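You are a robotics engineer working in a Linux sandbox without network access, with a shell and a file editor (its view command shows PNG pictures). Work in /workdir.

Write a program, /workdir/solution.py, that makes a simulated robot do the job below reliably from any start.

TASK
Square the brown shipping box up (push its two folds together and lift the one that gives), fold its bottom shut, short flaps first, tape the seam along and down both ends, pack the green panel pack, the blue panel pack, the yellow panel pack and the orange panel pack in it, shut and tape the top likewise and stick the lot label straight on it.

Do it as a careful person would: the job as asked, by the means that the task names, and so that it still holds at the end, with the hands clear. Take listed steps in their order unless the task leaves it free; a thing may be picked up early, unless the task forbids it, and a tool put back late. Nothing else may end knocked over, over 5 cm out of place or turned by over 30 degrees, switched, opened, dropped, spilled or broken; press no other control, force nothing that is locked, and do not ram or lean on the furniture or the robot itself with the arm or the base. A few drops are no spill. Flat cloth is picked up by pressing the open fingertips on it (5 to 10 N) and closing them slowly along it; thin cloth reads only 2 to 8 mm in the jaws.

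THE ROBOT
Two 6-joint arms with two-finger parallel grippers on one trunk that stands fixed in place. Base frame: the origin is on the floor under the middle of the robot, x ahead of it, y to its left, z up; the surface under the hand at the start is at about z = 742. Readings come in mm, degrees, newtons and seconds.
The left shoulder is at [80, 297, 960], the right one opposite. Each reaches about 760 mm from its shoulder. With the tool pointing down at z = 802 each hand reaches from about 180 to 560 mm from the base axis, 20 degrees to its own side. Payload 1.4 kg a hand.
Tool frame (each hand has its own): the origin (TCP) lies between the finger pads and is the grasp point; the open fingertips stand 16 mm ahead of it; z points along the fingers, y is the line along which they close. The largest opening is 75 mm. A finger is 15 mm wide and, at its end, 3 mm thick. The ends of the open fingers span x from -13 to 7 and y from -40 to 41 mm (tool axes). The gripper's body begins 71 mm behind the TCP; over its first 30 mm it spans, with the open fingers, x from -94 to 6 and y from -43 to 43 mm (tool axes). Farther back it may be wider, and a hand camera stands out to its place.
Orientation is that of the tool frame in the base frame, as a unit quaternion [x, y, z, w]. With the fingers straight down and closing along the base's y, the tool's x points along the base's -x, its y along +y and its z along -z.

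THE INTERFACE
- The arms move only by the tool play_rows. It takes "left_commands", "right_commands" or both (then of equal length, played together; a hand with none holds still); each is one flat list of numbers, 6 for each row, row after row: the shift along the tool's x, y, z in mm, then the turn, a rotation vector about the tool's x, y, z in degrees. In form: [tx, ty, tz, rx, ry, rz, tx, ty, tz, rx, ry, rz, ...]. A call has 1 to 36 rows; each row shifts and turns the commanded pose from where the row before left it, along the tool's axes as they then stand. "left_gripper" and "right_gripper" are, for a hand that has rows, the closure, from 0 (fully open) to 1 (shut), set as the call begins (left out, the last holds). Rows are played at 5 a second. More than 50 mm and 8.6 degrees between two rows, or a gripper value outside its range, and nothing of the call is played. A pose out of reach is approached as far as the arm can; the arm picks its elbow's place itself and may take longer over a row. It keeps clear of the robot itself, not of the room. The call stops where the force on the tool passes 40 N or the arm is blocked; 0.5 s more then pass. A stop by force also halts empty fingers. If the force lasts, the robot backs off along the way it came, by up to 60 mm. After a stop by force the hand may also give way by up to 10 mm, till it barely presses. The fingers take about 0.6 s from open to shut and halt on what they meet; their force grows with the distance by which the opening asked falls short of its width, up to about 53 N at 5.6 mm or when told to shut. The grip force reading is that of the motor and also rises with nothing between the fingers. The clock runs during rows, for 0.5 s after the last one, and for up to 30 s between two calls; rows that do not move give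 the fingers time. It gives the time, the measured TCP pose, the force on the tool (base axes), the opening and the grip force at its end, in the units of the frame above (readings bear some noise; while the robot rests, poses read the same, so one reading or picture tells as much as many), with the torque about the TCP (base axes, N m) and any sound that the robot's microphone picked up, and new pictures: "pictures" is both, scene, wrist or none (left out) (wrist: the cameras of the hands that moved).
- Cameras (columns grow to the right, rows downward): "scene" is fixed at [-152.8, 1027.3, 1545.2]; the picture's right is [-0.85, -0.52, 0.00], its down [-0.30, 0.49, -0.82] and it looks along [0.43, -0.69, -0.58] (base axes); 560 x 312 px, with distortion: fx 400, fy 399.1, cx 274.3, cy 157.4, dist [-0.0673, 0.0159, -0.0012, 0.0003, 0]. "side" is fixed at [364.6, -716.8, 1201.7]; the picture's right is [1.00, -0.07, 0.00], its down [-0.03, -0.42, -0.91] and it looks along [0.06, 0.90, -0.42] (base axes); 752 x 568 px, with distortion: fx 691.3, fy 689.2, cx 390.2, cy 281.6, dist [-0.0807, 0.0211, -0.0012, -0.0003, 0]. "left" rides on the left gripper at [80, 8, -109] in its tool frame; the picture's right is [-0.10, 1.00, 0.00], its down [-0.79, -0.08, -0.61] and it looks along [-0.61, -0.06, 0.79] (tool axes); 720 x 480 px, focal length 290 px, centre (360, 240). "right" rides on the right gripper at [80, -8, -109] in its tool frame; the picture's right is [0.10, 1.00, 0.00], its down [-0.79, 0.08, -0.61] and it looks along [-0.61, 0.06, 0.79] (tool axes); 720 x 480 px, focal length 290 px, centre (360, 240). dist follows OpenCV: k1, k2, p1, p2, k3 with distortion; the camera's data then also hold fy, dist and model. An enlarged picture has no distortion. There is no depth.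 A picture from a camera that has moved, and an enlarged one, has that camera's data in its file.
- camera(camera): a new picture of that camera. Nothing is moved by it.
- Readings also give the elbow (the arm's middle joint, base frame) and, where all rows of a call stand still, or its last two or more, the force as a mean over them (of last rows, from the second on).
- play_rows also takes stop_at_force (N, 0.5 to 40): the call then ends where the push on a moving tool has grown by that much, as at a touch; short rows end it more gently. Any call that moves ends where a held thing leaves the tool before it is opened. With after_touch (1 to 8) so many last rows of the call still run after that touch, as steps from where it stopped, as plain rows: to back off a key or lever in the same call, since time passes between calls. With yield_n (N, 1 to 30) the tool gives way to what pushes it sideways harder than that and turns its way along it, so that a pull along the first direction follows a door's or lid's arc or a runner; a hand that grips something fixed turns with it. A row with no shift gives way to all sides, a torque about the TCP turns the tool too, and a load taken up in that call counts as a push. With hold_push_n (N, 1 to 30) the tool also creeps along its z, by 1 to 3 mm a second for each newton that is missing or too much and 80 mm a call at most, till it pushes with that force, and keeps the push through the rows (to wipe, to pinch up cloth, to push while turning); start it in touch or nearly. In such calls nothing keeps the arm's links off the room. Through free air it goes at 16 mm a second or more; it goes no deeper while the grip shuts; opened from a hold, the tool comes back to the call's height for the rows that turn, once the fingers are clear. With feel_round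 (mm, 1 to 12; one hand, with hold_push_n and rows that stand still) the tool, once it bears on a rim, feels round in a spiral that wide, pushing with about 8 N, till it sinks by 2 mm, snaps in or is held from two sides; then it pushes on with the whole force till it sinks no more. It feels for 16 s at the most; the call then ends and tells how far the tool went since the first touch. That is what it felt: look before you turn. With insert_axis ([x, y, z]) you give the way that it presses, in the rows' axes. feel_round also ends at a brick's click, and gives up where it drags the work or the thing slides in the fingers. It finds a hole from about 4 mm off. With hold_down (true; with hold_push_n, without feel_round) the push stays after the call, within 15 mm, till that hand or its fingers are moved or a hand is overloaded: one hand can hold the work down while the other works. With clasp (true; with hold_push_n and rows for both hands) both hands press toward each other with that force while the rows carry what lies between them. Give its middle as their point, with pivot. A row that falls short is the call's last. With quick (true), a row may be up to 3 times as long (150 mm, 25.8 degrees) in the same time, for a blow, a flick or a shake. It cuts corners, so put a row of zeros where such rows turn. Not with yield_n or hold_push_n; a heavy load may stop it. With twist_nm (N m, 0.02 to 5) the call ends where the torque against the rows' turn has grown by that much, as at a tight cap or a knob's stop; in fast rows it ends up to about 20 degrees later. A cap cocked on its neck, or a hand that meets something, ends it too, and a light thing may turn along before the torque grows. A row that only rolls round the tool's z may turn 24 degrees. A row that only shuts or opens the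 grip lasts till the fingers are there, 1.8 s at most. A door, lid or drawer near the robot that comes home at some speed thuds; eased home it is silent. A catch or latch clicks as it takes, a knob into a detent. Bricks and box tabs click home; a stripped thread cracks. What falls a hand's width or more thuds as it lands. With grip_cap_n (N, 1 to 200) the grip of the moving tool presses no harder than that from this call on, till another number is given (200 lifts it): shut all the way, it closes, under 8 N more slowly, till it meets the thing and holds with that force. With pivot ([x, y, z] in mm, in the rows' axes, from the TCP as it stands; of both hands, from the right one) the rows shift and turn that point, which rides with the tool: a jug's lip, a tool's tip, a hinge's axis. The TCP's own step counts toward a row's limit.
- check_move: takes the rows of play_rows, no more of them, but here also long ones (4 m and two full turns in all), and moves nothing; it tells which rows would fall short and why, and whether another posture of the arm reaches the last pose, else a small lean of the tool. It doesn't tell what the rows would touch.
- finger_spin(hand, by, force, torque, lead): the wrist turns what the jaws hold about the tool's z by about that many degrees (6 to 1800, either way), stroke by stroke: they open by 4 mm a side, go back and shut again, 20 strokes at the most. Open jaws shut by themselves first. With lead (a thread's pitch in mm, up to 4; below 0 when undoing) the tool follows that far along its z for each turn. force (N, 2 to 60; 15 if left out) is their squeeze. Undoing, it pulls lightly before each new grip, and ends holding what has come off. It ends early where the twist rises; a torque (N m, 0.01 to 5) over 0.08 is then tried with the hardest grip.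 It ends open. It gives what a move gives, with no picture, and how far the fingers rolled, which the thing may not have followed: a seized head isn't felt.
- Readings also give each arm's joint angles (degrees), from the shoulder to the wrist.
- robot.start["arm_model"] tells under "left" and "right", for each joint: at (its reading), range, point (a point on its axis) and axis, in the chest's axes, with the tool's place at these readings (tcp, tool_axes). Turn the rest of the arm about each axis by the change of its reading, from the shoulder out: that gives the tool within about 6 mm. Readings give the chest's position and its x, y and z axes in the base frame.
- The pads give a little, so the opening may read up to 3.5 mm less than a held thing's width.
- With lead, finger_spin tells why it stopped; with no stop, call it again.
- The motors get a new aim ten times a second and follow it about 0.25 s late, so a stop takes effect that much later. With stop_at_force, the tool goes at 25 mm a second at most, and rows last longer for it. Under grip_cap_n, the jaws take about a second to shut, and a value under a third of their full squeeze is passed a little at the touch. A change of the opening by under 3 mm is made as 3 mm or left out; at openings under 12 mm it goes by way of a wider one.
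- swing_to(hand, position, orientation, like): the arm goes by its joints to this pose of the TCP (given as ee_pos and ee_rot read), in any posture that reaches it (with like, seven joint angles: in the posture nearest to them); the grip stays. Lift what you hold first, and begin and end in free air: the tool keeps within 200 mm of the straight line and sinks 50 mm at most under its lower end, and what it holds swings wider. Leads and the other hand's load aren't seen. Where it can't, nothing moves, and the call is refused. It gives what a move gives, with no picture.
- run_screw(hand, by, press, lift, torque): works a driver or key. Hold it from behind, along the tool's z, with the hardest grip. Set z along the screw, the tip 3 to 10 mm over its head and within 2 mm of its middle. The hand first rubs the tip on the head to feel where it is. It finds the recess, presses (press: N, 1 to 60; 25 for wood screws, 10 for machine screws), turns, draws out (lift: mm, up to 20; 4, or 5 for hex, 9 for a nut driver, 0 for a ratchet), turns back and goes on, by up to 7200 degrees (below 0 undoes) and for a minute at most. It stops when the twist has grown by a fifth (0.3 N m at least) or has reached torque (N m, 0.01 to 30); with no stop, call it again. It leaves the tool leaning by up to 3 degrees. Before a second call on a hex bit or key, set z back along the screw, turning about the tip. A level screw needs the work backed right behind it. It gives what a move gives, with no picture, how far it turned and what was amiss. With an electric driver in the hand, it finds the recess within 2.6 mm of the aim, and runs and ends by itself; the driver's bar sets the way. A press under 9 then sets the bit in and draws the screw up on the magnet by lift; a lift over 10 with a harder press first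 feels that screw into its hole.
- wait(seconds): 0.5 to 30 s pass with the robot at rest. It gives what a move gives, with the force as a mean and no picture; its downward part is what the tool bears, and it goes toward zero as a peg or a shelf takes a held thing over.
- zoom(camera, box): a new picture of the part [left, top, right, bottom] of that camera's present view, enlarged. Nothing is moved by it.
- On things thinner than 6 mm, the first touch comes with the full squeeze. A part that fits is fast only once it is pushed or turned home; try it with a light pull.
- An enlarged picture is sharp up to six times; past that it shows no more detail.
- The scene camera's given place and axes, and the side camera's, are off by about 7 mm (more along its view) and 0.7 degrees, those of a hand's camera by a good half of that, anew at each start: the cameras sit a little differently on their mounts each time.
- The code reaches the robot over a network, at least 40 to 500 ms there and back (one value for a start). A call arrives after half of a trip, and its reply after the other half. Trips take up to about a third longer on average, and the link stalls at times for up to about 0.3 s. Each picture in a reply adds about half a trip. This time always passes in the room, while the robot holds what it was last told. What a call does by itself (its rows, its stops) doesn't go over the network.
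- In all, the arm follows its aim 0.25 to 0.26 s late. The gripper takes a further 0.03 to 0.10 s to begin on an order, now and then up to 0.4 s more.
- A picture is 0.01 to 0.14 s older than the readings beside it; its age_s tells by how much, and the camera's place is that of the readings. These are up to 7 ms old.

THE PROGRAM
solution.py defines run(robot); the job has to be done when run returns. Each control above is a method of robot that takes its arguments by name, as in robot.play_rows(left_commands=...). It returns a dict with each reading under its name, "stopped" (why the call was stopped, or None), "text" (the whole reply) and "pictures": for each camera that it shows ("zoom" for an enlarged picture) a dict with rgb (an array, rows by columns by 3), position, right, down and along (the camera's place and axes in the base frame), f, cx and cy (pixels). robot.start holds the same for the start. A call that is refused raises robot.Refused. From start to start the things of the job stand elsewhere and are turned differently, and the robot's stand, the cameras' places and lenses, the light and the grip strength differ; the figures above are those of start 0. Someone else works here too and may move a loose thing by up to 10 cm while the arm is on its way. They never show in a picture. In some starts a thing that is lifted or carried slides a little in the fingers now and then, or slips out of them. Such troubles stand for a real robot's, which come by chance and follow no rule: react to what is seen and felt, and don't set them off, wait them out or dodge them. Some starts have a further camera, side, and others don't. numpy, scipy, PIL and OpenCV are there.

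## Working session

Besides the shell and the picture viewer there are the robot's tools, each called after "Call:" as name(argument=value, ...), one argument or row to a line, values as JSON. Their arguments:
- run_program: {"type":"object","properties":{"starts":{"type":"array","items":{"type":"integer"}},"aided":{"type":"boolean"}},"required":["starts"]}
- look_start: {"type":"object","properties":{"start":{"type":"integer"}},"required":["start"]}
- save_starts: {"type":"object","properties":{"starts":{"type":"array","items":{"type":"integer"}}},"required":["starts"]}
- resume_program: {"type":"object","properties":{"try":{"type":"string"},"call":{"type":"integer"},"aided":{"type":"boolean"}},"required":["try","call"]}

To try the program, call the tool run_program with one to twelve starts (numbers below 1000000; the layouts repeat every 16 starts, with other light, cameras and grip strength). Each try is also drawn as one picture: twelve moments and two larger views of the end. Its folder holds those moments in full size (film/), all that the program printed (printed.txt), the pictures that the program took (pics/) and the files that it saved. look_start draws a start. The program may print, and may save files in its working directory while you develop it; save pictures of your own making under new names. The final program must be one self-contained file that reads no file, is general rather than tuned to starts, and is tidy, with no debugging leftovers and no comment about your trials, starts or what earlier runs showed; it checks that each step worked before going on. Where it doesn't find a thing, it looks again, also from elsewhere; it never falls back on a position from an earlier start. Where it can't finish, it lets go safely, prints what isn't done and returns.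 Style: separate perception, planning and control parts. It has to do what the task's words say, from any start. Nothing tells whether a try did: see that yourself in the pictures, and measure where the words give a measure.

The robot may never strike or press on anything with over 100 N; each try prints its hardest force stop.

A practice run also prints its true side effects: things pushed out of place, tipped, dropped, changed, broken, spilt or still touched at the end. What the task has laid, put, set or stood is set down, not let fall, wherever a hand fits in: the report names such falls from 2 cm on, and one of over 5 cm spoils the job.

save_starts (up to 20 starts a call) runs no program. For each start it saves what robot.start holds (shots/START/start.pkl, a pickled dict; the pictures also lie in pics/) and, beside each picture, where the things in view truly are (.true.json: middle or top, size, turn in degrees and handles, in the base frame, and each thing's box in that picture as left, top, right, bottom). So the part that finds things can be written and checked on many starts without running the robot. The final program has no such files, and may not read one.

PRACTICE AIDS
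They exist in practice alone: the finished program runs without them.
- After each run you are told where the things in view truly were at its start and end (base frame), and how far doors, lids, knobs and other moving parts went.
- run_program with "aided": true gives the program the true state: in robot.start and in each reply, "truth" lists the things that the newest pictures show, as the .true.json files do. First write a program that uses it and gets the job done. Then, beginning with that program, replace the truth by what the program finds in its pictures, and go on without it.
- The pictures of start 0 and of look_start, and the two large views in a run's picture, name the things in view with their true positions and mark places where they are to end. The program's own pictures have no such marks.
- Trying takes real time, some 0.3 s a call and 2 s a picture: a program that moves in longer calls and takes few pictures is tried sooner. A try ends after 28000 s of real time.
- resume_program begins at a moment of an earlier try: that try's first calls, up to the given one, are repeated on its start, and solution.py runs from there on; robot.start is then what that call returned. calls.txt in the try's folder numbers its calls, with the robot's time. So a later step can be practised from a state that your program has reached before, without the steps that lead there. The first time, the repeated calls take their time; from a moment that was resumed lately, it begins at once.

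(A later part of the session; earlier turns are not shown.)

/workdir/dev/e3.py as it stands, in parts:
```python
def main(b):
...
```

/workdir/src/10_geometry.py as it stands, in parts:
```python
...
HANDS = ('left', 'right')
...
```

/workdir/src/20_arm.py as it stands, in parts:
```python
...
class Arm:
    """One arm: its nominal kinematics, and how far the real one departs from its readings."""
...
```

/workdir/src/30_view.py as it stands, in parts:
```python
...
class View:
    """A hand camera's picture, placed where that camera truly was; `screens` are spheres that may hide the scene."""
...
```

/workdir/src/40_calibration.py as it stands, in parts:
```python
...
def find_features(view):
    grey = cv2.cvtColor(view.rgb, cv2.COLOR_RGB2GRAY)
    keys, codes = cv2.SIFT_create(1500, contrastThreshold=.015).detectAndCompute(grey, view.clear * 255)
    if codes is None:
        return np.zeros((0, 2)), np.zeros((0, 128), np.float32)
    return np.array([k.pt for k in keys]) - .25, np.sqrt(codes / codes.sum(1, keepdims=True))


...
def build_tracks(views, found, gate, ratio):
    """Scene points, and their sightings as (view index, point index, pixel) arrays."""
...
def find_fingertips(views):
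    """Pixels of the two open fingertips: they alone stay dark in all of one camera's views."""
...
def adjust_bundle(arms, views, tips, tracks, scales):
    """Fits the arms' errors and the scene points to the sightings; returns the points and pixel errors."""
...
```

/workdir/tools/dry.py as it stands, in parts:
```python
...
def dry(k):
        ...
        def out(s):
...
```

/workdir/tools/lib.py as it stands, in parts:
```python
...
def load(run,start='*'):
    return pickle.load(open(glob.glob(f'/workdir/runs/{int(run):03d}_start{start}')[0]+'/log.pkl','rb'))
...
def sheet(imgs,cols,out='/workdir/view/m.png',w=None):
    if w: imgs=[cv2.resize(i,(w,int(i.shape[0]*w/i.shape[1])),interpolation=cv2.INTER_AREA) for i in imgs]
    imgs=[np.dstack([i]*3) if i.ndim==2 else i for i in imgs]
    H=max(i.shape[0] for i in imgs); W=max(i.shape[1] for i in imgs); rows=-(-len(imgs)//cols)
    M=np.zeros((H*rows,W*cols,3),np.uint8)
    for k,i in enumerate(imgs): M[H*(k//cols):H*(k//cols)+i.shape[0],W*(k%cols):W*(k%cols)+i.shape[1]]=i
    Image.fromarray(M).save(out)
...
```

Call:
run_program(
  starts=[25,26,27,28,29,30,31,32],
  aided=true,
)

```text
start 25: the program ran to its end; ended at 136 s after 68 calls; force stops 0; side effects: none; picture: runs/061_start25/film.png
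truly, at the start (base frame, mm): brown shipping box middle [378.0, 112.0, 744.0], turned -80.0 degrees; green panel pack middle [378.0, 298.0, 760.0], turned 1.0 degrees; brown shipping box inside top [334.0, 104.0, 820.0], turned -80.0 degrees; blue panel pack middle [230.0, 365.0, 760.0], turned -111.0 degrees; yellow panel pack middle [317.0, -218.0, 761.0], turned 102.0 degrees; orange panel pack middle [486.0, -202.0, 761.0], turned 139.0 degrees; lot label middle [366.0, 445.0, 815.0], turned -122.0 degrees; brown shipping box back bottom flap middle [318.0, -51.0, 753.0], turned to 0.0 degrees (shut 90.0, open 0.0); brown shipping box right bottom flap middle [328.0, -85.0, 746.0], turned to -0.0 degrees (shut 90.0, open 0.0); label feeder middle [398.0, 425.0, 777.0], turned -122.0 degrees; brown shipping box back wall middle [405.0, -35.0, 753.0], turned to 178.0 degrees (shut 90.0, open 0.0); brown shipping box front bottom flap middle [290.0, 96.0, 744.0], turned to 0.0 degrees (shut 90.0, open 0.0); brown shipping box right wall middle [412.0, -70.0, 746.0], turned to 2.0 degrees (shut 90.0, open 0.0); brown shipping box left wall middle [371.0, 147.0, 750.0], turned to 2.0 degrees (shut 90.0, open 0.0); brown shipping box left bottom flap middle [288.0, 131.0, 750.0], turned to 0.0 degrees (shut 90.0, open 0.0); brown shipping box left top flap middle [455.0, 162.0, 750.0], turned to 0.0 degrees (shut 90.0, open 0.0)
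truly, at the end (base frame, mm): brown shipping box middle [378.0, 112.0, 744.0], turned -80.0 degrees; green panel pack middle [378.0, 298.0, 760.0], turned 1.0 degrees; brown shipping box inside top [334.0, 104.0, 820.0], turned -80.0 degrees; blue panel pack middle [230.0, 365.0, 760.0], turned -111.0 degrees; yellow panel pack middle [317.0, -218.0, 761.0], turned 102.0 degrees; orange panel pack middle [486.0, -202.0, 761.0], turned 139.0 degrees; lot label middle [366.0, 445.0, 815.0], turned -122.0 degrees; brown shipping box left top flap middle [455.0, 162.0, 750.0], turned to 0.0 degrees (shut 90.0, open 0.0); brown shipping box left wall middle [371.0, 147.0, 750.0], turned to 2.0 degrees (shut 90.0, open 0.0); brown shipping box front top flap middle [465.0, 128.0, 744.0], turned to 0.0 degrees (shut 90.0, open 0.0); red tape gun middle [466.0, -357.0, 769.0], turned 1.0 degrees; brown shipping box left bottom flap middle [288.0, 131.0, 750.0], turned to 0.0 degrees (shut 90.0, open 0.0); brown shipping box right wall middle [412.0, -70.0, 746.0], turned to 2.0 degrees (shut 90.0, open 0.0); brown shipping box right bottom flap middle [328.0, -85.0, 746.0], turned to -0.0 degrees (shut 90.0, open 0.0); brown shipping box front bottom flap middle [290.0, 96.0, 744.0], turned to 0.0 degrees (shut 90.0, open 0.0); brown shipping box back wall middle [405.0, -35.0, 753.0], turned to 178.0 degrees (shut 90.0, open 0.0)
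truly, parts that move: brown shipping box back bottom flap turns from 90 (shut) to 0 (open) degrees: 0 at the start, 0 to 0 on the way, 0 at the end; brown shipping box right bottom flap turns from 90 (shut) to 0 (open) degrees: -0 at the start, -0 to -0 on the way, -0 at the end; brown shipping box back wall turns from 90 (shut) to 0 (open) degrees: 178 at the start, 178 to 178 on the way, 178 at the end; brown shipping box front bottom flap turns from 90 (shut) to 0 (open) degrees: 0 at the start, 0 to 0 on the way, 0 at the end; brown shipping box right wall turns from 90 (shut) to 0 (open) degrees: 2 at the start, 2 to 2 on the way, 2 at the end; brown shipping box left wall turns from 90 (shut) to 0 (open) degrees: 2 at the start, 2 to 2 on the way, 2 at the end; brown shipping box left bottom flap turns from 90 (shut) to 0 (open) degrees: 0 at the start, 0 to 0 on the way, 0 at the end; brown shipping box left top flap turns from 90 (shut) to 0 (open) degrees: 0 at the start, 0 to 0 on the way, 0 at the end
[22] Trying again: the arms could not be calibrated.
[45] Trying again: the arms could not be calibrated.
[68] EXC step 0 Setback('the arms could not be calibrated')
[68] ['run:2184', 'persist:1619', 'survey:1795', 'calibrate:1791']

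start 26: the program ran to its end; ended at 137 s after 68 calls; force stops 0; side effects: none; picture: runs/061_start26/film.png
truly, at the start (base frame, mm): brown shipping box middle [486.0, 90.0, 744.0], turned -81.0 degrees; green panel pack middle [336.0, 258.0, 761.0], turned 88.0 degrees; brown shipping box inside top [442.0, 83.0, 820.0], turned -81.0 degrees; blue panel pack middle [649.0, 292.0, 760.0], turned 0.0 degrees; yellow panel pack middle [384.0, -229.0, 761.0], turned -80.0 degrees; orange panel pack middle [565.0, -235.0, 760.0], turned 22.0 degrees; lot label middle [537.0, 397.0, 815.0], turned -48.0 degrees; brown shipping box back bottom flap middle [421.0, -71.0, 753.0], turned to 0.0 degrees (shut 90.0, open 0.0); brown shipping box right bottom flap middle [430.0, -106.0, 746.0], turned to -0.0 degrees (shut 90.0, open 0.0); brown shipping box front bottom flap middle [398.0, 77.0, 744.0], turned to 0.0 degrees (shut 90.0, open 0.0); brown shipping box left bottom flap middle [396.0, 112.0, 750.0], turned to 0.0 degrees (shut 90.0, open 0.0); brown shipping box back wall middle [509.0, -58.0, 753.0], turned to 178.0 degrees (shut 90.0, open 0.0); brown shipping box right wall middle [514.0, -93.0, 746.0], turned to 2.0 degrees (shut 90.0, open 0.0); brown shipping box left wall middle [480.0, 125.0, 750.0], turned to 2.0 degrees (shut 90.0, open 0.0); brown shipping box back top flap middle [596.0, -44.0, 753.0], turned to 0.0 degrees (shut 90.0, open 0.0); label feeder middle [565.0, 422.0, 777.0], turned -48.0 degrees
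truly, at the end (base frame, mm): brown shipping box middle [486.0, 90.0, 744.0], turned -81.0 degrees; green panel pack middle [336.0, 258.0, 761.0], turned 88.0 degrees; brown shipping box inside top [442.0, 83.0, 820.0], turned -81.0 degrees; blue panel pack middle [649.0, 292.0, 760.0], turned 0.0 degrees; yellow panel pack middle [384.0, -229.0, 761.0], turned -80.0 degrees; orange panel pack middle [565.0, -235.0, 760.0], turned 22.0 degrees; lot label middle [537.0, 397.0, 815.0], turned -48.0 degrees; brown shipping box left bottom flap middle [396.0, 112.0, 750.0], turned to 0.0 degrees (shut 90.0, open 0.0); brown shipping box left wall middle [480.0, 125.0, 750.0], turned to 2.0 degrees (shut 90.0, open 0.0); brown shipping box right bottom flap middle [430.0, -106.0, 746.0], turned to -0.0 degrees (shut 90.0, open 0.0); brown shipping box front bottom flap middle [398.0, 77.0, 744.0], turned to 0.0 degrees (shut 90.0, open 0.0); brown shipping box back bottom flap middle [421.0, -71.0, 753.0], turned to 0.0 degrees (shut 90.0, open 0.0); brown shipping box left top flap middle [564.0, 138.0, 750.0], turned to 0.0 degrees (shut 90.0, open 0.0); brown shipping box right wall middle [514.0, -93.0, 746.0], turned to 2.0 degrees (shut 90.0, open 0.0); red tape gun middle [517.0, -373.0, 769.0], turned 10.0 degrees; brown shipping box back wall middle [509.0, -58.0, 753.0], turned to 178.0 degrees (shut 90.0, open 0.0)
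truly, parts that move: brown shipping box back bottom flap turns from 90 (shut) to 0 (open) degrees: 0 at the start, 0 to 0 on the way, 0 at the end; brown shipping box right bottom flap turns from 90 (shut) to 0 (open) degrees: -0 at the start, -0 to -0 on the way, -0 at the end; brown shipping box front bottom flap turns from 90 (shut) to 0 (open) degrees: 0 at the start, 0 to 0 on the way, 0 at the end; brown shipping box left bottom flap turns from 90 (shut) to 0 (open) degrees: 0 at the start, 0 to 0 on the way, 0 at the end; brown shipping box back wall turns from 90 (shut) to 0 (open) degrees: 178 at the start, 178 to 178 on the way, 178 at the end; brown shipping box right wall turns from 90 (shut) to 0 (open) degrees: 2 at the start, 2 to 2 on the way, 2 at the end; brown shipping box left wall turns from 90 (shut) to 0 (open) degrees: 2 at the start, 2 to 2 on the way, 2 at the end; brown shipping box back top flap turns from 90 (shut) to 0 (open) degrees: 0 at the start, 0 to 0 on the way, 0 at the end
[22] Trying again: the arms could not be calibrated.
[45] Trying again: the arms could not be calibrated.
[68] EXC step 0 Setback('the arms could not be calibrated')
[68] ['run:2184', 'persist:1619', 'survey:1795', 'calibrate:1791']

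start 27: the program ran to its end; ended at 147 s after 68 calls; force stops 0; side effects: none; picture: runs/061_start27/film.png
truly, at the start (base frame, mm): brown shipping box middle [466.0, 58.0, 744.0], turned -82.0 degrees; green panel pack middle [588.0, 227.0, 761.0], turned 160.0 degrees; brown shipping box inside top [421.0, 51.0, 820.0], turned -82.0 degrees; blue panel pack middle [382.0, 225.0, 761.0], turned -95.0 degrees; yellow panel pack middle [414.0, -270.0, 761.0], turned -153.0 degrees; orange panel pack middle [543.0, -287.0, 760.0], turned 8.0 degrees; lot label middle [452.0, 391.0, 815.0], turned -83.0 degrees; brown shipping box back bottom flap middle [399.0, -103.0, 753.0], turned to 0.0 degrees (shut 90.0, open 0.0); brown shipping box right bottom flap middle [407.0, -137.0, 746.0], turned to -0.0 degrees (shut 90.0, open 0.0); brown shipping box back wall middle [487.0, -91.0, 753.0], turned to 178.0 degrees (shut 90.0, open 0.0); brown shipping box front bottom flap middle [378.0, 45.0, 744.0], turned to 0.0 degrees (shut 90.0, open 0.0); brown shipping box left bottom flap middle [377.0, 81.0, 750.0], turned to 0.0 degrees (shut 90.0, open 0.0); brown shipping box right wall middle [492.0, -126.0, 746.0], turned to 2.0 degrees (shut 90.0, open 0.0); brown shipping box left wall middle [461.0, 93.0, 750.0], turned to 2.0 degrees (shut 90.0, open 0.0); brown shipping box back top flap middle [575.0, -78.0, 753.0], turned to 0.0 degrees (shut 90.0, open 0.0); brown shipping box right top flap middle [576.0, -114.0, 746.0], turned to -0.0 degrees (shut 90.0, open 0.0)
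truly, at the end (base frame, mm): brown shipping box middle [466.0, 58.0, 744.0], turned -82.0 degrees; green panel pack middle [588.0, 227.0, 761.0], turned 160.0 degrees; brown shipping box inside top [421.0, 51.0, 820.0], turned -82.0 degrees; blue panel pack middle [382.0, 225.0, 761.0], turned -95.0 degrees; yellow panel pack middle [414.0, -270.0, 761.0], turned -153.0 degrees; orange panel pack middle [543.0, -287.0, 760.0], turned 8.0 degrees; lot label middle [452.0, 391.0, 815.0], turned -83.0 degrees; brown shipping box right bottom flap middle [407.0, -137.0, 746.0], turned to -0.0 degrees (shut 90.0, open 0.0); brown shipping box back bottom flap middle [399.0, -103.0, 753.0], turned to 0.0 degrees (shut 90.0, open 0.0); brown shipping box left wall middle [461.0, 93.0, 750.0], turned to 2.0 degrees (shut 90.0, open 0.0); brown shipping box right wall middle [492.0, -126.0, 746.0], turned to 2.0 degrees (shut 90.0, open 0.0); brown shipping box left bottom flap middle [377.0, 81.0, 750.0], turned to 0.0 degrees (shut 90.0, open 0.0); brown shipping box back wall middle [487.0, -91.0, 753.0], turned to 178.0 degrees (shut 90.0, open 0.0); brown shipping box left top flap middle [545.0, 104.0, 750.0], turned to 0.0 degrees (shut 90.0, open 0.0); brown shipping box front bottom flap middle [378.0, 45.0, 744.0], turned to 0.0 degrees (shut 90.0, open 0.0); label feeder middle [490.0, 396.0, 777.0], turned -83.0 degrees
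truly, parts that move: brown shipping box back bottom flap turns from 90 (shut) to 0 (open) degrees: 0 at the start, 0 to 0 on the way, 0 at the end; brown shipping box right bottom flap turns from 90 (shut) to 0 (open) degrees: -0 at the start, -0 to -0 on the way, -0 at the end; brown shipping box back wall turns from 90 (shut) to 0 (open) degrees: 178 at the start, 178 to 178 on the way, 178 at the end; brown shipping box front bottom flap turns from 90 (shut) to 0 (open) degrees: 0 at the start, 0 to 0 on the way, 0 at the end; brown shipping box left bottom flap turns from 90 (shut) to 0 (open) degrees: 0 at the start, 0 to 0 on the way, 0 at the end; brown shipping box right wall turns from 90 (shut) to 0 (open) degrees: 2 at the start, 2 to 2 on the way, 2 at the end; brown shipping box left wall turns from 90 (shut) to 0 (open) degrees: 2 at the start, 2 to 2 on the way, 2 at the end; brown shipping box back top flap turns from 90 (shut) to 0 (open) degrees: 0 at the start, 0 to 0 on the way, 0 at the end
[22] Trying again: the arms could not be calibrated.
[45] Trying again: the arms could not be calibrated.
[68] EXC step 0 Setback('the arms could not be calibrated')
[68] ['run:2184', 'persist:1619', 'survey:1795', 'calibrate:1791']

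start 28: the program ran to its end; ended at 146 s after 68 calls; force stops 0; side effects: none; picture: runs/061_start28/film.png
truly, at the start (base frame, mm): brown shipping box middle [527.0, 34.0, 744.0], turned -84.0 degrees; green panel pack middle [349.0, 292.0, 760.0], turned 102.0 degrees; brown shipping box inside top [483.0, 29.0, 820.0], turned -84.0 degrees; blue panel pack middle [572.0, 258.0, 760.0], turned 172.0 degrees; yellow panel pack middle [340.0, -277.0, 761.0], turned -80.0 degrees; orange panel pack middle [516.0, -301.0, 761.0], turned -119.0 degrees; lot label middle [495.0, 386.0, 815.0], turned -100.0 degrees; brown shipping box back bottom flap middle [454.0, -124.0, 753.0], turned to 0.0 degrees (shut 90.0, open 0.0); brown shipping box left bottom flap middle [439.0, 60.0, 750.0], turned to 0.0 degrees (shut 90.0, open 0.0); brown shipping box right bottom flap middle [462.0, -159.0, 746.0], turned to -0.0 degrees (shut 90.0, open 0.0); brown shipping box front bottom flap middle [439.0, 25.0, 744.0], turned to 0.0 degrees (shut 90.0, open 0.0); brown shipping box left wall middle [523.0, 69.0, 750.0], turned to 2.0 degrees (shut 90.0, open 0.0); brown shipping box back wall middle [543.0, -115.0, 753.0], turned to 178.0 degrees (shut 90.0, open 0.0); brown shipping box right wall middle [546.0, -150.0, 746.0], turned to 2.0 degrees (shut 90.0, open 0.0); label feeder middle [533.0, 380.0, 777.0], turned -100.0 degrees; brown shipping box left top flap middle [608.0, 78.0, 750.0], turned to 0.0 degrees (shut 90.0, open 0.0)
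truly, at the end (base frame, mm): brown shipping box middle [527.0, 34.0, 744.0], turned -84.0 degrees; green panel pack middle [349.0, 292.0, 760.0], turned 102.0 degrees; brown shipping box inside top [483.0, 29.0, 820.0], turned -84.0 degrees; blue panel pack middle [572.0, 258.0, 760.0], turned 172.0 degrees; yellow panel pack middle [340.0, -277.0, 761.0], turned -80.0 degrees; orange panel pack middle [516.0, -301.0, 761.0], turned -119.0 degrees; lot label middle [495.0, 386.0, 815.0], turned -100.0 degrees; brown shipping box right bottom flap middle [462.0, -159.0, 746.0], turned to -0.0 degrees (shut 90.0, open 0.0); brown shipping box back bottom flap middle [454.0, -124.0, 753.0], turned to 0.0 degrees (shut 90.0, open 0.0); brown shipping box right wall middle [546.0, -150.0, 746.0], turned to 2.0 degrees (shut 90.0, open 0.0); brown shipping box left bottom flap middle [439.0, 60.0, 750.0], turned to 0.0 degrees (shut 90.0, open 0.0); brown shipping box back wall middle [543.0, -115.0, 753.0], turned to 178.0 degrees (shut 90.0, open 0.0); label feeder middle [533.0, 380.0, 777.0], turned -100.0 degrees; brown shipping box left wall middle [523.0, 69.0, 750.0], turned to 2.0 degrees (shut 90.0, open 0.0); brown shipping box front bottom flap middle [439.0, 25.0, 744.0], turned to 0.0 degrees (shut 90.0, open 0.0); red tape gun middle [505.0, -435.0, 769.0], turned 3.0 degrees
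truly, parts that move: brown shipping box back bottom flap turns from 90 (shut) to 0 (open) degrees: 0 at the start, 0 to 0 on the way, 0 at the end; brown shipping box left bottom flap turns from 90 (shut) to 0 (open) degrees: 0 at the start, 0 to 0 on the way, 0 at the end; brown shipping box right bottom flap turns from 90 (shut) to 0 (open) degrees: -0 at the start, -0 to -0 on the way, -0 at the end; brown shipping box front bottom flap turns from 90 (shut) to 0 (open) degrees: 0 at the start, 0 to 0 on the way, 0 at the end; brown shipping box left wall turns from 90 (shut) to 0 (open) degrees: 2 at the start, 2 to 2 on the way, 2 at the end; brown shipping box back wall turns from 90 (shut) to 0 (open) degrees: 178 at the start, 178 to 178 on the way, 178 at the end; brown shipping box right wall turns from 90 (shut) to 0 (open) degrees: 2 at the start, 2 to 2 on the way, 2 at the end; brown shipping box left top flap turns from 90 (shut) to 0 (open) degrees: 0 at the start, 0 to 0 on the way, 0 at the end
[22] Trying again: the arms could not be calibrated.
[45] Trying again: the arms could not be calibrated.
[68] EXC step 0 Setback('the arms could not be calibrated')
[68] ['run:2184', 'persist:1619', 'survey:1795', 'calibrate:1791']

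start 29: the program ran to its end; ended at 278 s after 138 calls; force stops 1, the hardest at 40 N; side effects: none; picture: runs/061_start29/film.png
truly, at the start (base frame, mm): brown shipping box middle [308.0, 2.0, 744.0], turned -82.0 degrees; green panel pack middle [425.0, 203.0, 760.0], turned -175.0 degrees; brown shipping box inside top [264.0, -4.0, 820.0], turned -82.0 degrees; blue panel pack middle [295.0, 290.0, 760.0], turned -140.0 degrees; yellow panel pack middle [317.0, -313.0, 761.0], turned -169.0 degrees; orange panel pack middle [472.0, -334.0, 760.0], turned -2.0 degrees; lot label middle [400.0, 327.0, 815.0], turned -69.0 degrees; brown shipping box back wall middle [329.0, -146.0, 753.0], turned to 178.0 degrees (shut 90.0, open 0.0); brown shipping box back bottom flap middle [241.0, -159.0, 753.0], turned to 0.0 degrees (shut 90.0, open 0.0); brown shipping box right wall middle [334.0, -181.0, 746.0], turned to 2.0 degrees (shut 90.0, open 0.0); brown shipping box right bottom flap middle [250.0, -193.0, 746.0], turned to -0.0 degrees (shut 90.0, open 0.0); brown shipping box back top flap middle [417.0, -134.0, 753.0], turned to 0.0 degrees (shut 90.0, open 0.0); brown shipping box right top flap middle [418.0, -169.0, 746.0], turned to -0.0 degrees (shut 90.0, open 0.0); brown shipping box front bottom flap middle [220.0, -10.0, 744.0], turned to 0.0 degrees (shut 90.0, open 0.0); brown shipping box left wall middle [303.0, 37.0, 750.0], turned to 2.0 degrees (shut 90.0, open 0.0); brown shipping box front top flap middle [396.0, 15.0, 744.0], turned to 0.0 degrees (shut 90.0, open 0.0)
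truly, at the end (base frame, mm): green panel pack middle [290.0, 181.0, 760.0], turned -163.0 degrees; brown shipping box inside top [417.0, 153.0, 846.0], turned -98.0 degrees; blue panel pack middle [295.0, 290.0, 760.0], turned -140.0 degrees; yellow panel pack middle [317.0, -313.0, 761.0], turned -169.0 degrees; orange panel pack middle [472.0, -334.0, 760.0], turned -2.0 degrees; lot label middle [401.0, 327.0, 815.0], turned -69.0 degrees; brown shipping box left bottom flap middle [372.0, 197.0, 784.0], turned to -0.6 degrees (shut 90.0, open 0.0); brown shipping box front bottom flap middle [363.0, 163.0, 777.0], turned to 0.9 degrees (shut 90.0, open 0.0); brown shipping box left wall middle [455.0, 186.0, 772.0], turned to 2.0 degrees (shut 90.0, open 0.0); label feeder middle [436.0, 341.0, 777.0], turned -69.0 degrees; brown shipping box back bottom flap middle [344.0, 14.0, 780.0], turned to 0.5 degrees (shut 90.0, open 0.0); brown shipping box right bottom flap middle [342.0, -21.0, 772.0], turned to -0.2 degrees (shut 90.0, open 0.0); brown shipping box right wall middle [426.0, -32.0, 760.0], turned to 2.0 degrees (shut 90.0, open 0.0); brown shipping box back wall middle [431.0, 3.0, 768.0], turned to 178.0 degrees (shut 90.0, open 0.0); brown shipping box left top flap middle [539.0, 176.0, 760.0], turned to -1.1 degrees (shut 90.0, open 0.0); red tape gun middle [390.0, -491.0, 769.0], turned -20.0 degrees
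truly, parts that move: brown shipping box back wall turns from 90 (shut) to 0 (open) degrees: 178 at the start, 178 to 178 on the way, 178 at the end; brown shipping box back bottom flap turns from 90 (shut) to 0 (open) degrees: 0 at the start, 0 to 0.5 on the way, 0.5 at the end; brown shipping box right wall turns from 90 (shut) to 0 (open) degrees: 2 at the start, 2 to 2 on the way, 2 at the end; brown shipping box right bottom flap turns from 90 (shut) to 0 (open) degrees: -0 at the start, -0.2 to 0.1 on the way, -0.2 at the end; brown shipping box back top flap turns from 90 (shut) to 0 (open) degrees: 0 at the start, -0.5 to 0.3 on the way, -0.5 at the end; brown shipping box right top flap turns from 90 (shut) to 0 (open) degrees: -0 at the start, -0 to 0.8 on the way, 0.8 at the end; brown shipping box front bottom flap turns from 90 (shut) to 0 (open) degrees: 0 at the start, 0 to 0.9 on the way, 0.9 at the end; brown shipping box left wall turns from 90 (shut) to 0 (open) degrees: 2 at the start, 2 to 2 on the way, 2 at the end
[85] Trying again: the left hand stopped short (stopped in row 21 (right hand): the force on the tool passed its limit at 40 N (the rea
[138] EXC step 1 Failure('the box is not to be seen')
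[138] ['run:2184', 'persist:1619', 'square:1846', 'see_box:1701', 'find:1686']

start 30: the program ran to its end; ended at 152 s after 68 calls; force stops 0; side effects: none; picture: runs/061_start30/film.png
truly, at the start (base frame, mm): brown shipping box middle [438.0, -23.0, 744.0], turned -88.0 degrees; green panel pack middle [441.0, 373.0, 760.0], turned -5.0 degrees; brown shipping box inside top [393.0, -24.0, 820.0], turned -88.0 degrees; blue panel pack middle [459.0, 195.0, 760.0], turned 31.0 degrees; yellow panel pack middle [414.0, -341.0, 760.0], turned -29.0 degrees; orange panel pack middle [530.0, -349.0, 760.0], turned -29.0 degrees; lot label middle [544.0, 323.0, 815.0], turned -84.0 degrees; brown shipping box back bottom flap middle [354.0, -175.0, 753.0], turned to 0.0 degrees (shut 90.0, open 0.0); brown shipping box front bottom flap middle [349.0, -25.0, 744.0], turned to 0.0 degrees (shut 90.0, open 0.0); brown shipping box left bottom flap middle [352.0, 10.0, 750.0], turned to 0.0 degrees (shut 90.0, open 0.0); brown shipping box right bottom flap middle [359.0, -210.0, 746.0], turned to -0.0 degrees (shut 90.0, open 0.0); brown shipping box back wall middle [443.0, -172.0, 753.0], turned to 178.0 degrees (shut 90.0, open 0.0); brown shipping box left wall middle [437.0, 12.0, 750.0], turned to 2.0 degrees (shut 90.0, open 0.0); brown shipping box right wall middle [444.0, -208.0, 746.0], turned to 2.0 degrees (shut 90.0, open 0.0); brown shipping box back top flap middle [532.0, -170.0, 753.0], turned to 0.0 degrees (shut 90.0, open 0.0); brown shipping box front top flap middle [527.0, -20.0, 744.0], turned to 0.0 degrees (shut 90.0, open 0.0)
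truly, at the end (base frame, mm): brown shipping box middle [438.0, -23.0, 744.0], turned -88.0 degrees; green panel pack middle [441.0, 373.0, 760.0], turned -5.0 degrees; brown shipping box inside top [393.0, -24.0, 820.0], turned -88.0 degrees; blue panel pack middle [459.0, 195.0, 760.0], turned 31.0 degrees; yellow panel pack middle [414.0, -341.0, 760.0], turned -29.0 degrees; orange panel pack middle [530.0, -349.0, 760.0], turned -29.0 degrees; lot label middle [544.0, 323.0, 815.0], turned -84.0 degrees; brown shipping box back wall middle [443.0, -172.0, 753.0], turned to 178.0 degrees (shut 90.0, open 0.0); brown shipping box back bottom flap middle [354.0, -175.0, 753.0], turned to 0.0 degrees (shut 90.0, open 0.0); brown shipping box right bottom flap middle [359.0, -210.0, 746.0], turned to -0.0 degrees (shut 90.0, open 0.0); brown shipping box back top flap middle [532.0, -170.0, 753.0], turned to 0.0 degrees (shut 90.0, open 0.0); label feeder middle [582.0, 328.0, 777.0], turned -84.0 degrees; brown shipping box front bottom flap middle [349.0, -25.0, 744.0], turned to 0.0 degrees (shut 90.0, open 0.0); brown shipping box left wall middle [437.0, 12.0, 750.0], turned to 2.0 degrees (shut 90.0, open 0.0); brown shipping box left bottom flap middle [352.0, 10.0, 750.0], turned to 0.0 degrees (shut 90.0, open 0.0); brown shipping box left top flap middle [522.0, 15.0, 750.0], turned to 0.0 degrees (shut 90.0, open 0.0)
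truly, parts that move: brown shipping box back bottom flap turns from 90 (shut) to 0 (open) degrees: 0 at the start, 0 to 0 on the way, 0 at the end; brown shipping box front bottom flap turns from 90 (shut) to 0 (open) degrees: 0 at the start, 0 to 0 on the way, 0 at the end; brown shipping box left bottom flap turns from 90 (shut) to 0 (open) degrees: 0 at the start, 0 to 0 on the way, 0 at the end; brown shipping box right bottom flap turns from 90 (shut) to 0 (open) degrees: -0 at the start, -0 to -0 on the way, -0 at the end; brown shipping box back wall turns from 90 (shut) to 0 (open) degrees: 178 at the start, 178 to 178 on the way, 178 at the end; brown shipping box left wall turns from 90 (shut) to 0 (open) degrees: 2 at the start, 2 to 2 on the way, 2 at the end; brown shipping box right wall turns from 90 (shut) to 0 (open) degrees: 2 at the start, 2 to 2 on the way, 2 at the end; brown shipping box back top flap turns from 90 (shut) to 0 (open) degrees: 0 at the start, 0 to 0 on the way, 0 at the end
[22] Trying again: the arms could not be calibrated.
[45] Trying again: the arms could not be calibrated.
[68] EXC step 0 Setback('the arms could not be calibrated')
[68] ['run:2184', 'persist:1619', 'survey:1795', 'calibrate:1791']

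start 31: the program ran to its end; ended at 197 s after 88 calls; force stops 0; side effects: none; picture: runs/061_start31/film.png
truly, at the start (base frame, mm): green panel pack middle [311.0, 184.0, 761.0], turned -165.0 degrees; brown shipping box inside top [438.0, 14.0, 820.0], turned -103.0 degrees; blue panel pack middle [280.0, 266.0, 760.0], turned 12.0 degrees; yellow panel pack middle [301.0, -319.0, 760.0], turned -15.0 degrees; orange panel pack middle [608.0, -293.0, 760.0], turned 13.0 degrees; lot label middle [381.0, 371.0, 815.0], turned -75.0 degrees; brown shipping box back bottom flap middle [361.0, -122.0, 753.0], turned to 0.0 degrees (shut 90.0, open 0.0); brown shipping box right bottom flap middle [357.0, -157.0, 746.0], turned to -0.0 degrees (shut 90.0, open 0.0); brown shipping box left bottom flap middle [407.0, 57.0, 750.0], turned to 0.0 degrees (shut 90.0, open 0.0); brown shipping box back wall middle [447.0, -142.0, 753.0], turned to 178.0 degrees (shut 90.0, open 0.0); brown shipping box front bottom flap middle [395.0, 24.0, 744.0], turned to 0.0 degrees (shut 90.0, open 0.0); brown shipping box right wall middle [439.0, -177.0, 746.0], turned to 2.0 degrees (shut 90.0, open 0.0); brown shipping box left wall middle [490.0, 38.0, 750.0], turned to 2.0 degrees (shut 90.0, open 0.0); brown shipping box back top flap middle [534.0, -163.0, 753.0], turned to 0.0 degrees (shut 90.0, open 0.0); brown shipping box right top flap middle [522.0, -196.0, 746.0], turned to -0.0 degrees (shut 90.0, open 0.0); label feeder middle [417.0, 381.0, 777.0], turned -75.0 degrees
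truly, at the end (base frame, mm): green panel pack middle [311.0, 184.0, 761.0], turned -165.0 degrees; brown shipping box inside top [488.0, 197.0, 820.0], turned -105.0 degrees; blue panel pack middle [280.0, 266.0, 760.0], turned 12.0 degrees; yellow panel pack middle [301.0, -319.0, 760.0], turned -15.0 degrees; orange panel pack middle [608.0, -293.0, 760.0], turned 13.0 degrees; lot label middle [381.0, 371.0, 815.0], turned -75.0 degrees; label feeder middle [417.0, 381.0, 777.0], turned -75.0 degrees; brown shipping box front bottom flap middle [445.0, 208.0, 744.0], turned to 0.3 degrees (shut 90.0, open 0.0); brown shipping box left bottom flap middle [458.0, 241.0, 750.0], turned to 0.1 degrees (shut 90.0, open 0.0); brown shipping box back bottom flap middle [406.0, 63.0, 753.0], turned to 0.3 degrees (shut 90.0, open 0.0); brown shipping box right bottom flap middle [401.0, 28.0, 746.0], turned to 0.1 degrees (shut 90.0, open 0.0); red tape gun middle [430.0, -435.0, 769.0], turned -1.0 degrees; brown shipping box left wall middle [540.0, 219.0, 750.0], turned to 2.0 degrees (shut 90.0, open 0.0); brown shipping box back wall middle [492.0, 40.0, 753.0], turned to 178.0 degrees (shut 90.0, open 0.0); brown shipping box right wall middle [483.0, 6.0, 746.0], turned to 2.0 degrees (shut 90.0, open 0.0)
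truly, parts that move: brown shipping box back bottom flap turns from 90 (shut) to 0 (open) degrees: 0 at the start, 0 to 0.3 on the way, 0.3 at the end; brown shipping box right bottom flap turns from 90 (shut) to 0 (open) degrees: -0 at the start, -0 to 0.1 on the way, 0.1 at the end; brown shipping box left bottom flap turns from 90 (shut) to 0 (open) degrees: 0 at the start, -0.1 to 0.1 on the way, 0.1 at the end; brown shipping box back wall turns from 90 (shut) to 0 (open) degrees: 178 at the start, 178 to 178 on the way, 178 at the end; brown shipping box front bottom flap turns from 90 (shut) to 0 (open) degrees: 0 at the start, 0 to 0.5 on the way, 0.3 at the end; brown shipping box right wall turns from 90 (shut) to 0 (open) degrees: 2 at the start, 2 to 2 on the way, 2 at the end; brown shipping box left wall turns from 90 (shut) to 0 (open) degrees: 2 at the start, 2 to 2 on the way, 2 at the end; brown shipping box back top flap turns from 90 (shut) to 0 (open) degrees: 0 at the start, 0 to 0 on the way, 0 at the end
[88] EXC step 1 Failure('the box is not to be seen')
[88] ['run:2184', 'persist:1619', 'square:1846', 'see_box:1701', 'find:1686']

start 32: the program ran to its end; ended at 326 s after 163 calls; force stops 3, the hardest at 40 N; side effects: lot carton is still touched; picture: runs/061_start32/film.png
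truly, at the start (base frame, mm): brown shipping box middle [430.0, 105.0, 744.0], turned -94.0 degrees; green panel pack middle [298.0, 418.0, 760.0], turned -43.0 degrees; brown shipping box inside top [385.0, 108.0, 820.0], turned -94.0 degrees; blue panel pack middle [335.0, 299.0, 760.0], turned 27.0 degrees; yellow panel pack middle [322.0, -218.0, 761.0], turned -16.0 degrees; orange panel pack middle [494.0, -202.0, 760.0], turned 10.0 degrees; lot label middle [397.0, 425.0, 815.0], turned -84.0 degrees; brown shipping box left bottom flap middle [348.0, 147.0, 750.0], turned to 0.0 degrees (shut 90.0, open 0.0); brown shipping box back bottom flap middle [330.0, -38.0, 753.0], turned to 0.0 degrees (shut 90.0, open 0.0); brown shipping box front bottom flap middle [341.0, 112.0, 744.0], turned to 0.0 degrees (shut 90.0, open 0.0); brown shipping box right bottom flap middle [331.0, -73.0, 746.0], turned to -0.0 degrees (shut 90.0, open 0.0); brown shipping box left wall middle [433.0, 140.0, 750.0], turned to 2.0 degrees (shut 90.0, open 0.0); brown shipping box back wall middle [418.0, -44.0, 753.0], turned to 178.0 degrees (shut 90.0, open 0.0); brown shipping box right wall middle [415.0, -80.0, 746.0], turned to 2.0 degrees (shut 90.0, open 0.0); label feeder middle [434.0, 429.0, 777.0], turned -84.0 degrees; brown shipping box left top flap middle [517.0, 133.0, 750.0], turned to 0.0 degrees (shut 90.0, open 0.0)
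truly, at the end (base frame, mm): green panel pack middle [298.0, 418.0, 760.0], turned -43.0 degrees; brown shipping box inside top [418.0, 117.0, 821.0], turned -94.0 degrees; blue panel pack middle [335.0, 299.0, 760.0], turned 27.0 degrees; yellow panel pack middle [322.0, -218.0, 761.0], turned -16.0 degrees; orange panel pack middle [540.0, -243.0, 760.0], turned 53.0 degrees; lot label middle [397.0, 425.0, 815.0], turned -84.0 degrees; brown shipping box left wall middle [464.0, 149.0, 750.0], turned to 2.0 degrees (shut 90.0, open 0.0); brown shipping box left bottom flap middle [380.0, 154.0, 750.0], turned to 0.4 degrees (shut 90.0, open 0.0); brown shipping box left top flap middle [549.0, 143.0, 750.0], turned to 0.4 degrees (shut 90.0, open 0.0); brown shipping box front bottom flap middle [373.0, 120.0, 744.0], turned to 0.0 degrees (shut 90.0, open 0.0); brown shipping box right wall middle [450.0, -71.0, 746.0], turned to 2.0 degrees (shut 90.0, open 0.0); brown shipping box front top flap middle [551.0, 108.0, 744.0], turned to -0.1 degrees (shut 90.0, open 0.0); brown shipping box back wall middle [452.0, -36.0, 753.0], turned to 178.0 degrees (shut 90.0, open 0.0); brown shipping box right bottom flap middle [365.0, -65.0, 746.0], turned to -0.1 degrees (shut 90.0, open 0.0); brown shipping box right top flap middle [535.0, -76.0, 746.0], turned to -0.1 degrees (shut 90.0, open 0.0); brown shipping box back bottom flap middle [364.0, -30.0, 753.0], turned to 0.5 degrees (shut 90.0, open 0.0)
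truly, parts that move: brown shipping box left bottom flap turns from 90 (shut) to 0 (open) degrees: 0 at the start, 0 to 0.4 on the way, 0.4 at the end; brown shipping box back bottom flap turns from 90 (shut) to 0 (open) degrees: 0 at the start, 0 to 0.5 on the way, 0.5 at the end; brown shipping box front bottom flap turns from 90 (shut) to 0 (open) degrees: 0 at the start, -0.1 to 0.2 on the way, 0 at the end; brown shipping box right bottom flap turns from 90 (shut) to 0 (open) degrees: -0 at the start, -0.1 to -0 on the way, -0.1 at the end; brown shipping box left wall turns from 90 (shut) to 0 (open) degrees: 2 at the start, 2 to 2 on the way, 2 at the end; brown shipping box back wall turns from 90 (shut) to 0 (open) degrees: 178 at the start, 178 to 178 on the way, 178 at the end; brown shipping box right wall turns from 90 (shut) to 0 (open) degrees: 2 at the start, 2 to 2 on the way, 2 at the end; brown shipping box left top flap turns from 90 (shut) to 0 (open) degrees: 0 at the start, 0 to 0.5 on the way, 0.4 at the end
[127] Trying again: the left hand stopped short (stopped in row 10 (left hand): the force on the tool passed its limit at 40 N (the read
[145] Trying again: the left hand stopped short (stopped in row 10 (left hand): the force on the tool passed its limit at 40 N (the read
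[163] EXC step 1 Setback('the left hand stopped short (stopped in row 10 (left hand): the force on the tool passed it
[163] ['persist:1619', 'square:1845', 'open_sleeve:1858', 'follow:1539', 'play:1498']
```

```bash
cd /workdir && cat >> tools/lib.py <<'E'
import io,zlib
class Spy: pass
def thaw(b,reading=None):
    class U(pickle.Unpickler):
        def persistent_load(s,n): return reading if n=='<reading>' else None if n[0]=='<' else globals()[n]
    return U(io.BytesIO(zlib.decompress(b))).load()
def entry(log,n): return [e for e in log if e['n']==n][0] if n>=0 else log[n]
def job_at(log,n): e=entry(log,n); return thaw(e['job'],e)
def pics(log,lo=0,hi=9999,arms=None):
    """new-style log -> list of Views (with .n, .truth)"""
    arms=arms or job_at(log,-1).rig.arms; out=[]
    for e in log:
        for v in e['views'] if lo<=e['n']<=hi else ():
            out.append(View(dict(v['picture'],rgb=cv2.imdecode(v['picture']['rgb'],1)),arms[v['hand']],v['q'],v['opening'],v['torques'],v['screens'].astype(float))); out[-1].n=e['n']; out[-1].truth=e['truth']
    return out
def tagged(v,img=None):
    img=(v.rgb if img is None else img).copy(); cv2.putText(img,'%d %s'%(v.n,v.arm.hand[0]),(5,470),0,1,(255,255,0),2); return img
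E
python3 - <<'E'
exec(open('tools/lib.py').read())
for st in (25,26,27,28,29,30,31,32):
    L=load(61,st); arms={h:Arm(h) for h in HANDS}; V=pics(L,0,22,arms)
    found=[find_features(v) for v in V]
    tips={h:find_fingertips([v for v in V if v.arm.hand==h]) for h in HANDS}
    adjust_bundle(arms,V,tips,build_tracks(V,found,.25,.75),(30,20,10,5,3,2,1.5,1,1))
    tr=build_tracks(V,found,.012,.85); P,err=adjust_bundle(arms,V,tips,tr,(3,2,1,.7,.5,.5,.5,.5))
    pv=np.bincount(tr[1],err<1.5,len(V)).astype(int); print(st,len(P),pv[::2],pv[1::2],[t is not None for t in tips.values()])
    for h in HANDS:
        E=[job_at(L,n).rig.arms[h].errors for n in (22,45,68)]+[arms[h].errors]
        print('   ',h[0],E[0],'spread',np.ptp(E,axis=0)[:9])
sheet([tagged(v) for v in pics(load(61,28),0,22)],5,w=380)
E
```

```text
25 362 [  0 107 111  92  93  83   0 123   0   0] [79 67 63 71 77 87  0 70  0  0] [True, True]
    l [ 0.3  0.   0.  -0.6  0.4 -3.7 -2.1  1.1  2.1  4.2 -2.4 -4.   0.5 -0.   0.1] spread [0.2 0.4 0.2 0.  0.1 0.1 0.5 3.1 1.8]
    r [ 0.2  0.  -0.3  4.3 -0.5 -0.5 17.   0.7 -1.2  1.7  2.6 -1.4  0.  -0.2  0. ] spread [0.2 0.3 0.3 0.2 0.2 0.1 0.6 3.3 2.2]
26 247 [48 37 61 38 29 44  0 75  0  0] [71 47 47 49 42 63  0 87  0  3] [True, False]
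    l [ 0.   0.4  0.2  6.   0.8  0.5 24.8 -5.2 -2.   1.4 -0.8  1.5  0.1  0.1 -0.1] spread [0.1 0.2 0.2 0.2 0.2 0.1 1.  2.4 0.8]
    r [-0.1  0.3  0.2 -0.1 -1.   3.8  1.5 -6.8  4.6 -8.9  0.7  4.1 -0.1 -0.1  0. ] spread [0.1 0.2 0.2 0.4 0.1 0.2 0.4 2.2 1. ]
27 257 [77 64 64 34 46 20  0 77  0  0] [54 76 42 52 36 67  0 77  0  0] [True, False]
    l [ 0.6 -0.1  0.3 -0.1  2.5 -0.1  1.8 -4.3  2.1 -1.3 -2.9 -0.7 -0.1 -0.3  0.1] spread [0.1 0.2 0.2 0.2 0.1 0.2 0.6 0.5 1.1]
    r [ 0.5 -0.  -0.1 -1.8  1.1  1.2 -6.5 -1.7  2.5 -1.2  1.9  0.2 -0.2 -0.  -0. ] spread [0.1 0.3 0.  0.3 0.1 0.1 0.4 0.7 1.6]
28 415 [  0 133  76 100  81 138  18 155   0   0] [ 0 80 90 65 88 57  0 81  0  0] [True, True]
    l [ 0.3 -0.1  0.2 -1.2  0.8  0.7 -2.7  1.5  2.2 -2.6 -3.7  6.2  0.3  0.1  0. ] spread [0.1 0.4 0.1 0.3 0.  0.4 0.3 1.  2.1]
    r [ 0.3 -0.1  0.3  0.3  0.4  2.6  3.6 -1.   1.4  4.4  2.3 -5.4  0.3 -0.1  0.1] spread [0.1 0.2 0.2 0.3 0.1 0.3 0.7 0.5 2.1]
29 450 [145  90  95  82  80  87   0 112   0   0] [119 104  88  83 107 106  20 129   0   0] [True, True]
    l [-0.1 -0.1 -0.  -2.2 -2.1 -5.2 -5.8  1.4  0.5  1.  -5.1 -3.4 -0.  -0.   0.2] spread [0.1 0.2 0.1 0.1 0.  0.1 0.  0.4 2.2]
    r [-0.   0.   0.1 -2.4  1.3 -2.4 -7.4  3.8  4.4 -3.   0.1 -2.6 -0.2 -0.1  0. ] spread [0.1 0.1 0.  0.1 0.  0.  0.3 0.  2.2]
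30 326 [  0 125  98 112  64 139   0 146   0   0] [ 0 54 59 48 38 24  0 60  0  0] [True, True]
    l [-0.2  0.2  0.1  2.8 -1.4 -0.6 15.6 -1.6 -1.9  7.9 -5.8 -2.1  0.  -0.1  0. ] spread [0.2 0.2 0.2 0.2 0.1 0.3 0.8 3.1 0.8]
    r [ -0.   -0.1   0.5  -4.6   0.6  -2.4 -15.9  -2.    6.6   5.6  -1.1  -6.4   0.2   0.   -0.1] spread [0.2 0.2 0.1 0.1 0.1 0.2 0.8 2.9 0.5]
31 473 [143 113  97 101  80 122   3 146   0   0] [105  88 100  97  62  70   0 112   0   0] [True, True]
    l [-0.1 -0.2 -0.4  1.9 -0.4  3.   6.4  1.6 -1.4 -5.  -1.5  7.7  0.1  0.  -0.1] spread [0.  0.1 0.1 0.  0.  0.  0.2 0.6 0.9]
    r [-0.2 -0.2  0.3 -2.2 -1.6  1.3 -5.6 -6.6  2.7 -5.6 -1.6  2.3  0.1 -0.2 -0.2] spread [0.  0.2 0.1 0.1 0.  0.1 0.2 0.6 0.9]
32 380 [58 58 44 35 40 23  0 60  0 20] [114 142  88 144 104 143  11 150   0   0] [True, True]
    l [  0.5  -0.5   0.2  -4.9   1.3  -4.3 -17.    0.    3.6  -3.3  -0.1  -0.7  -0.2  -0.1   0.1] spread [0.1 0.1 0.1 0.  0.  0.1 0.  2.1 1.5]
    r [ 0.5 -0.3 -0.3  3.2  1.6 -1.9 10.4  7.9 -2.4 -4.3  1.7  1.2  0.   0.   0.1] spread [0.1 0.2 0.2 0.1 0.  0.1 0.1 2.2 1.6]
```

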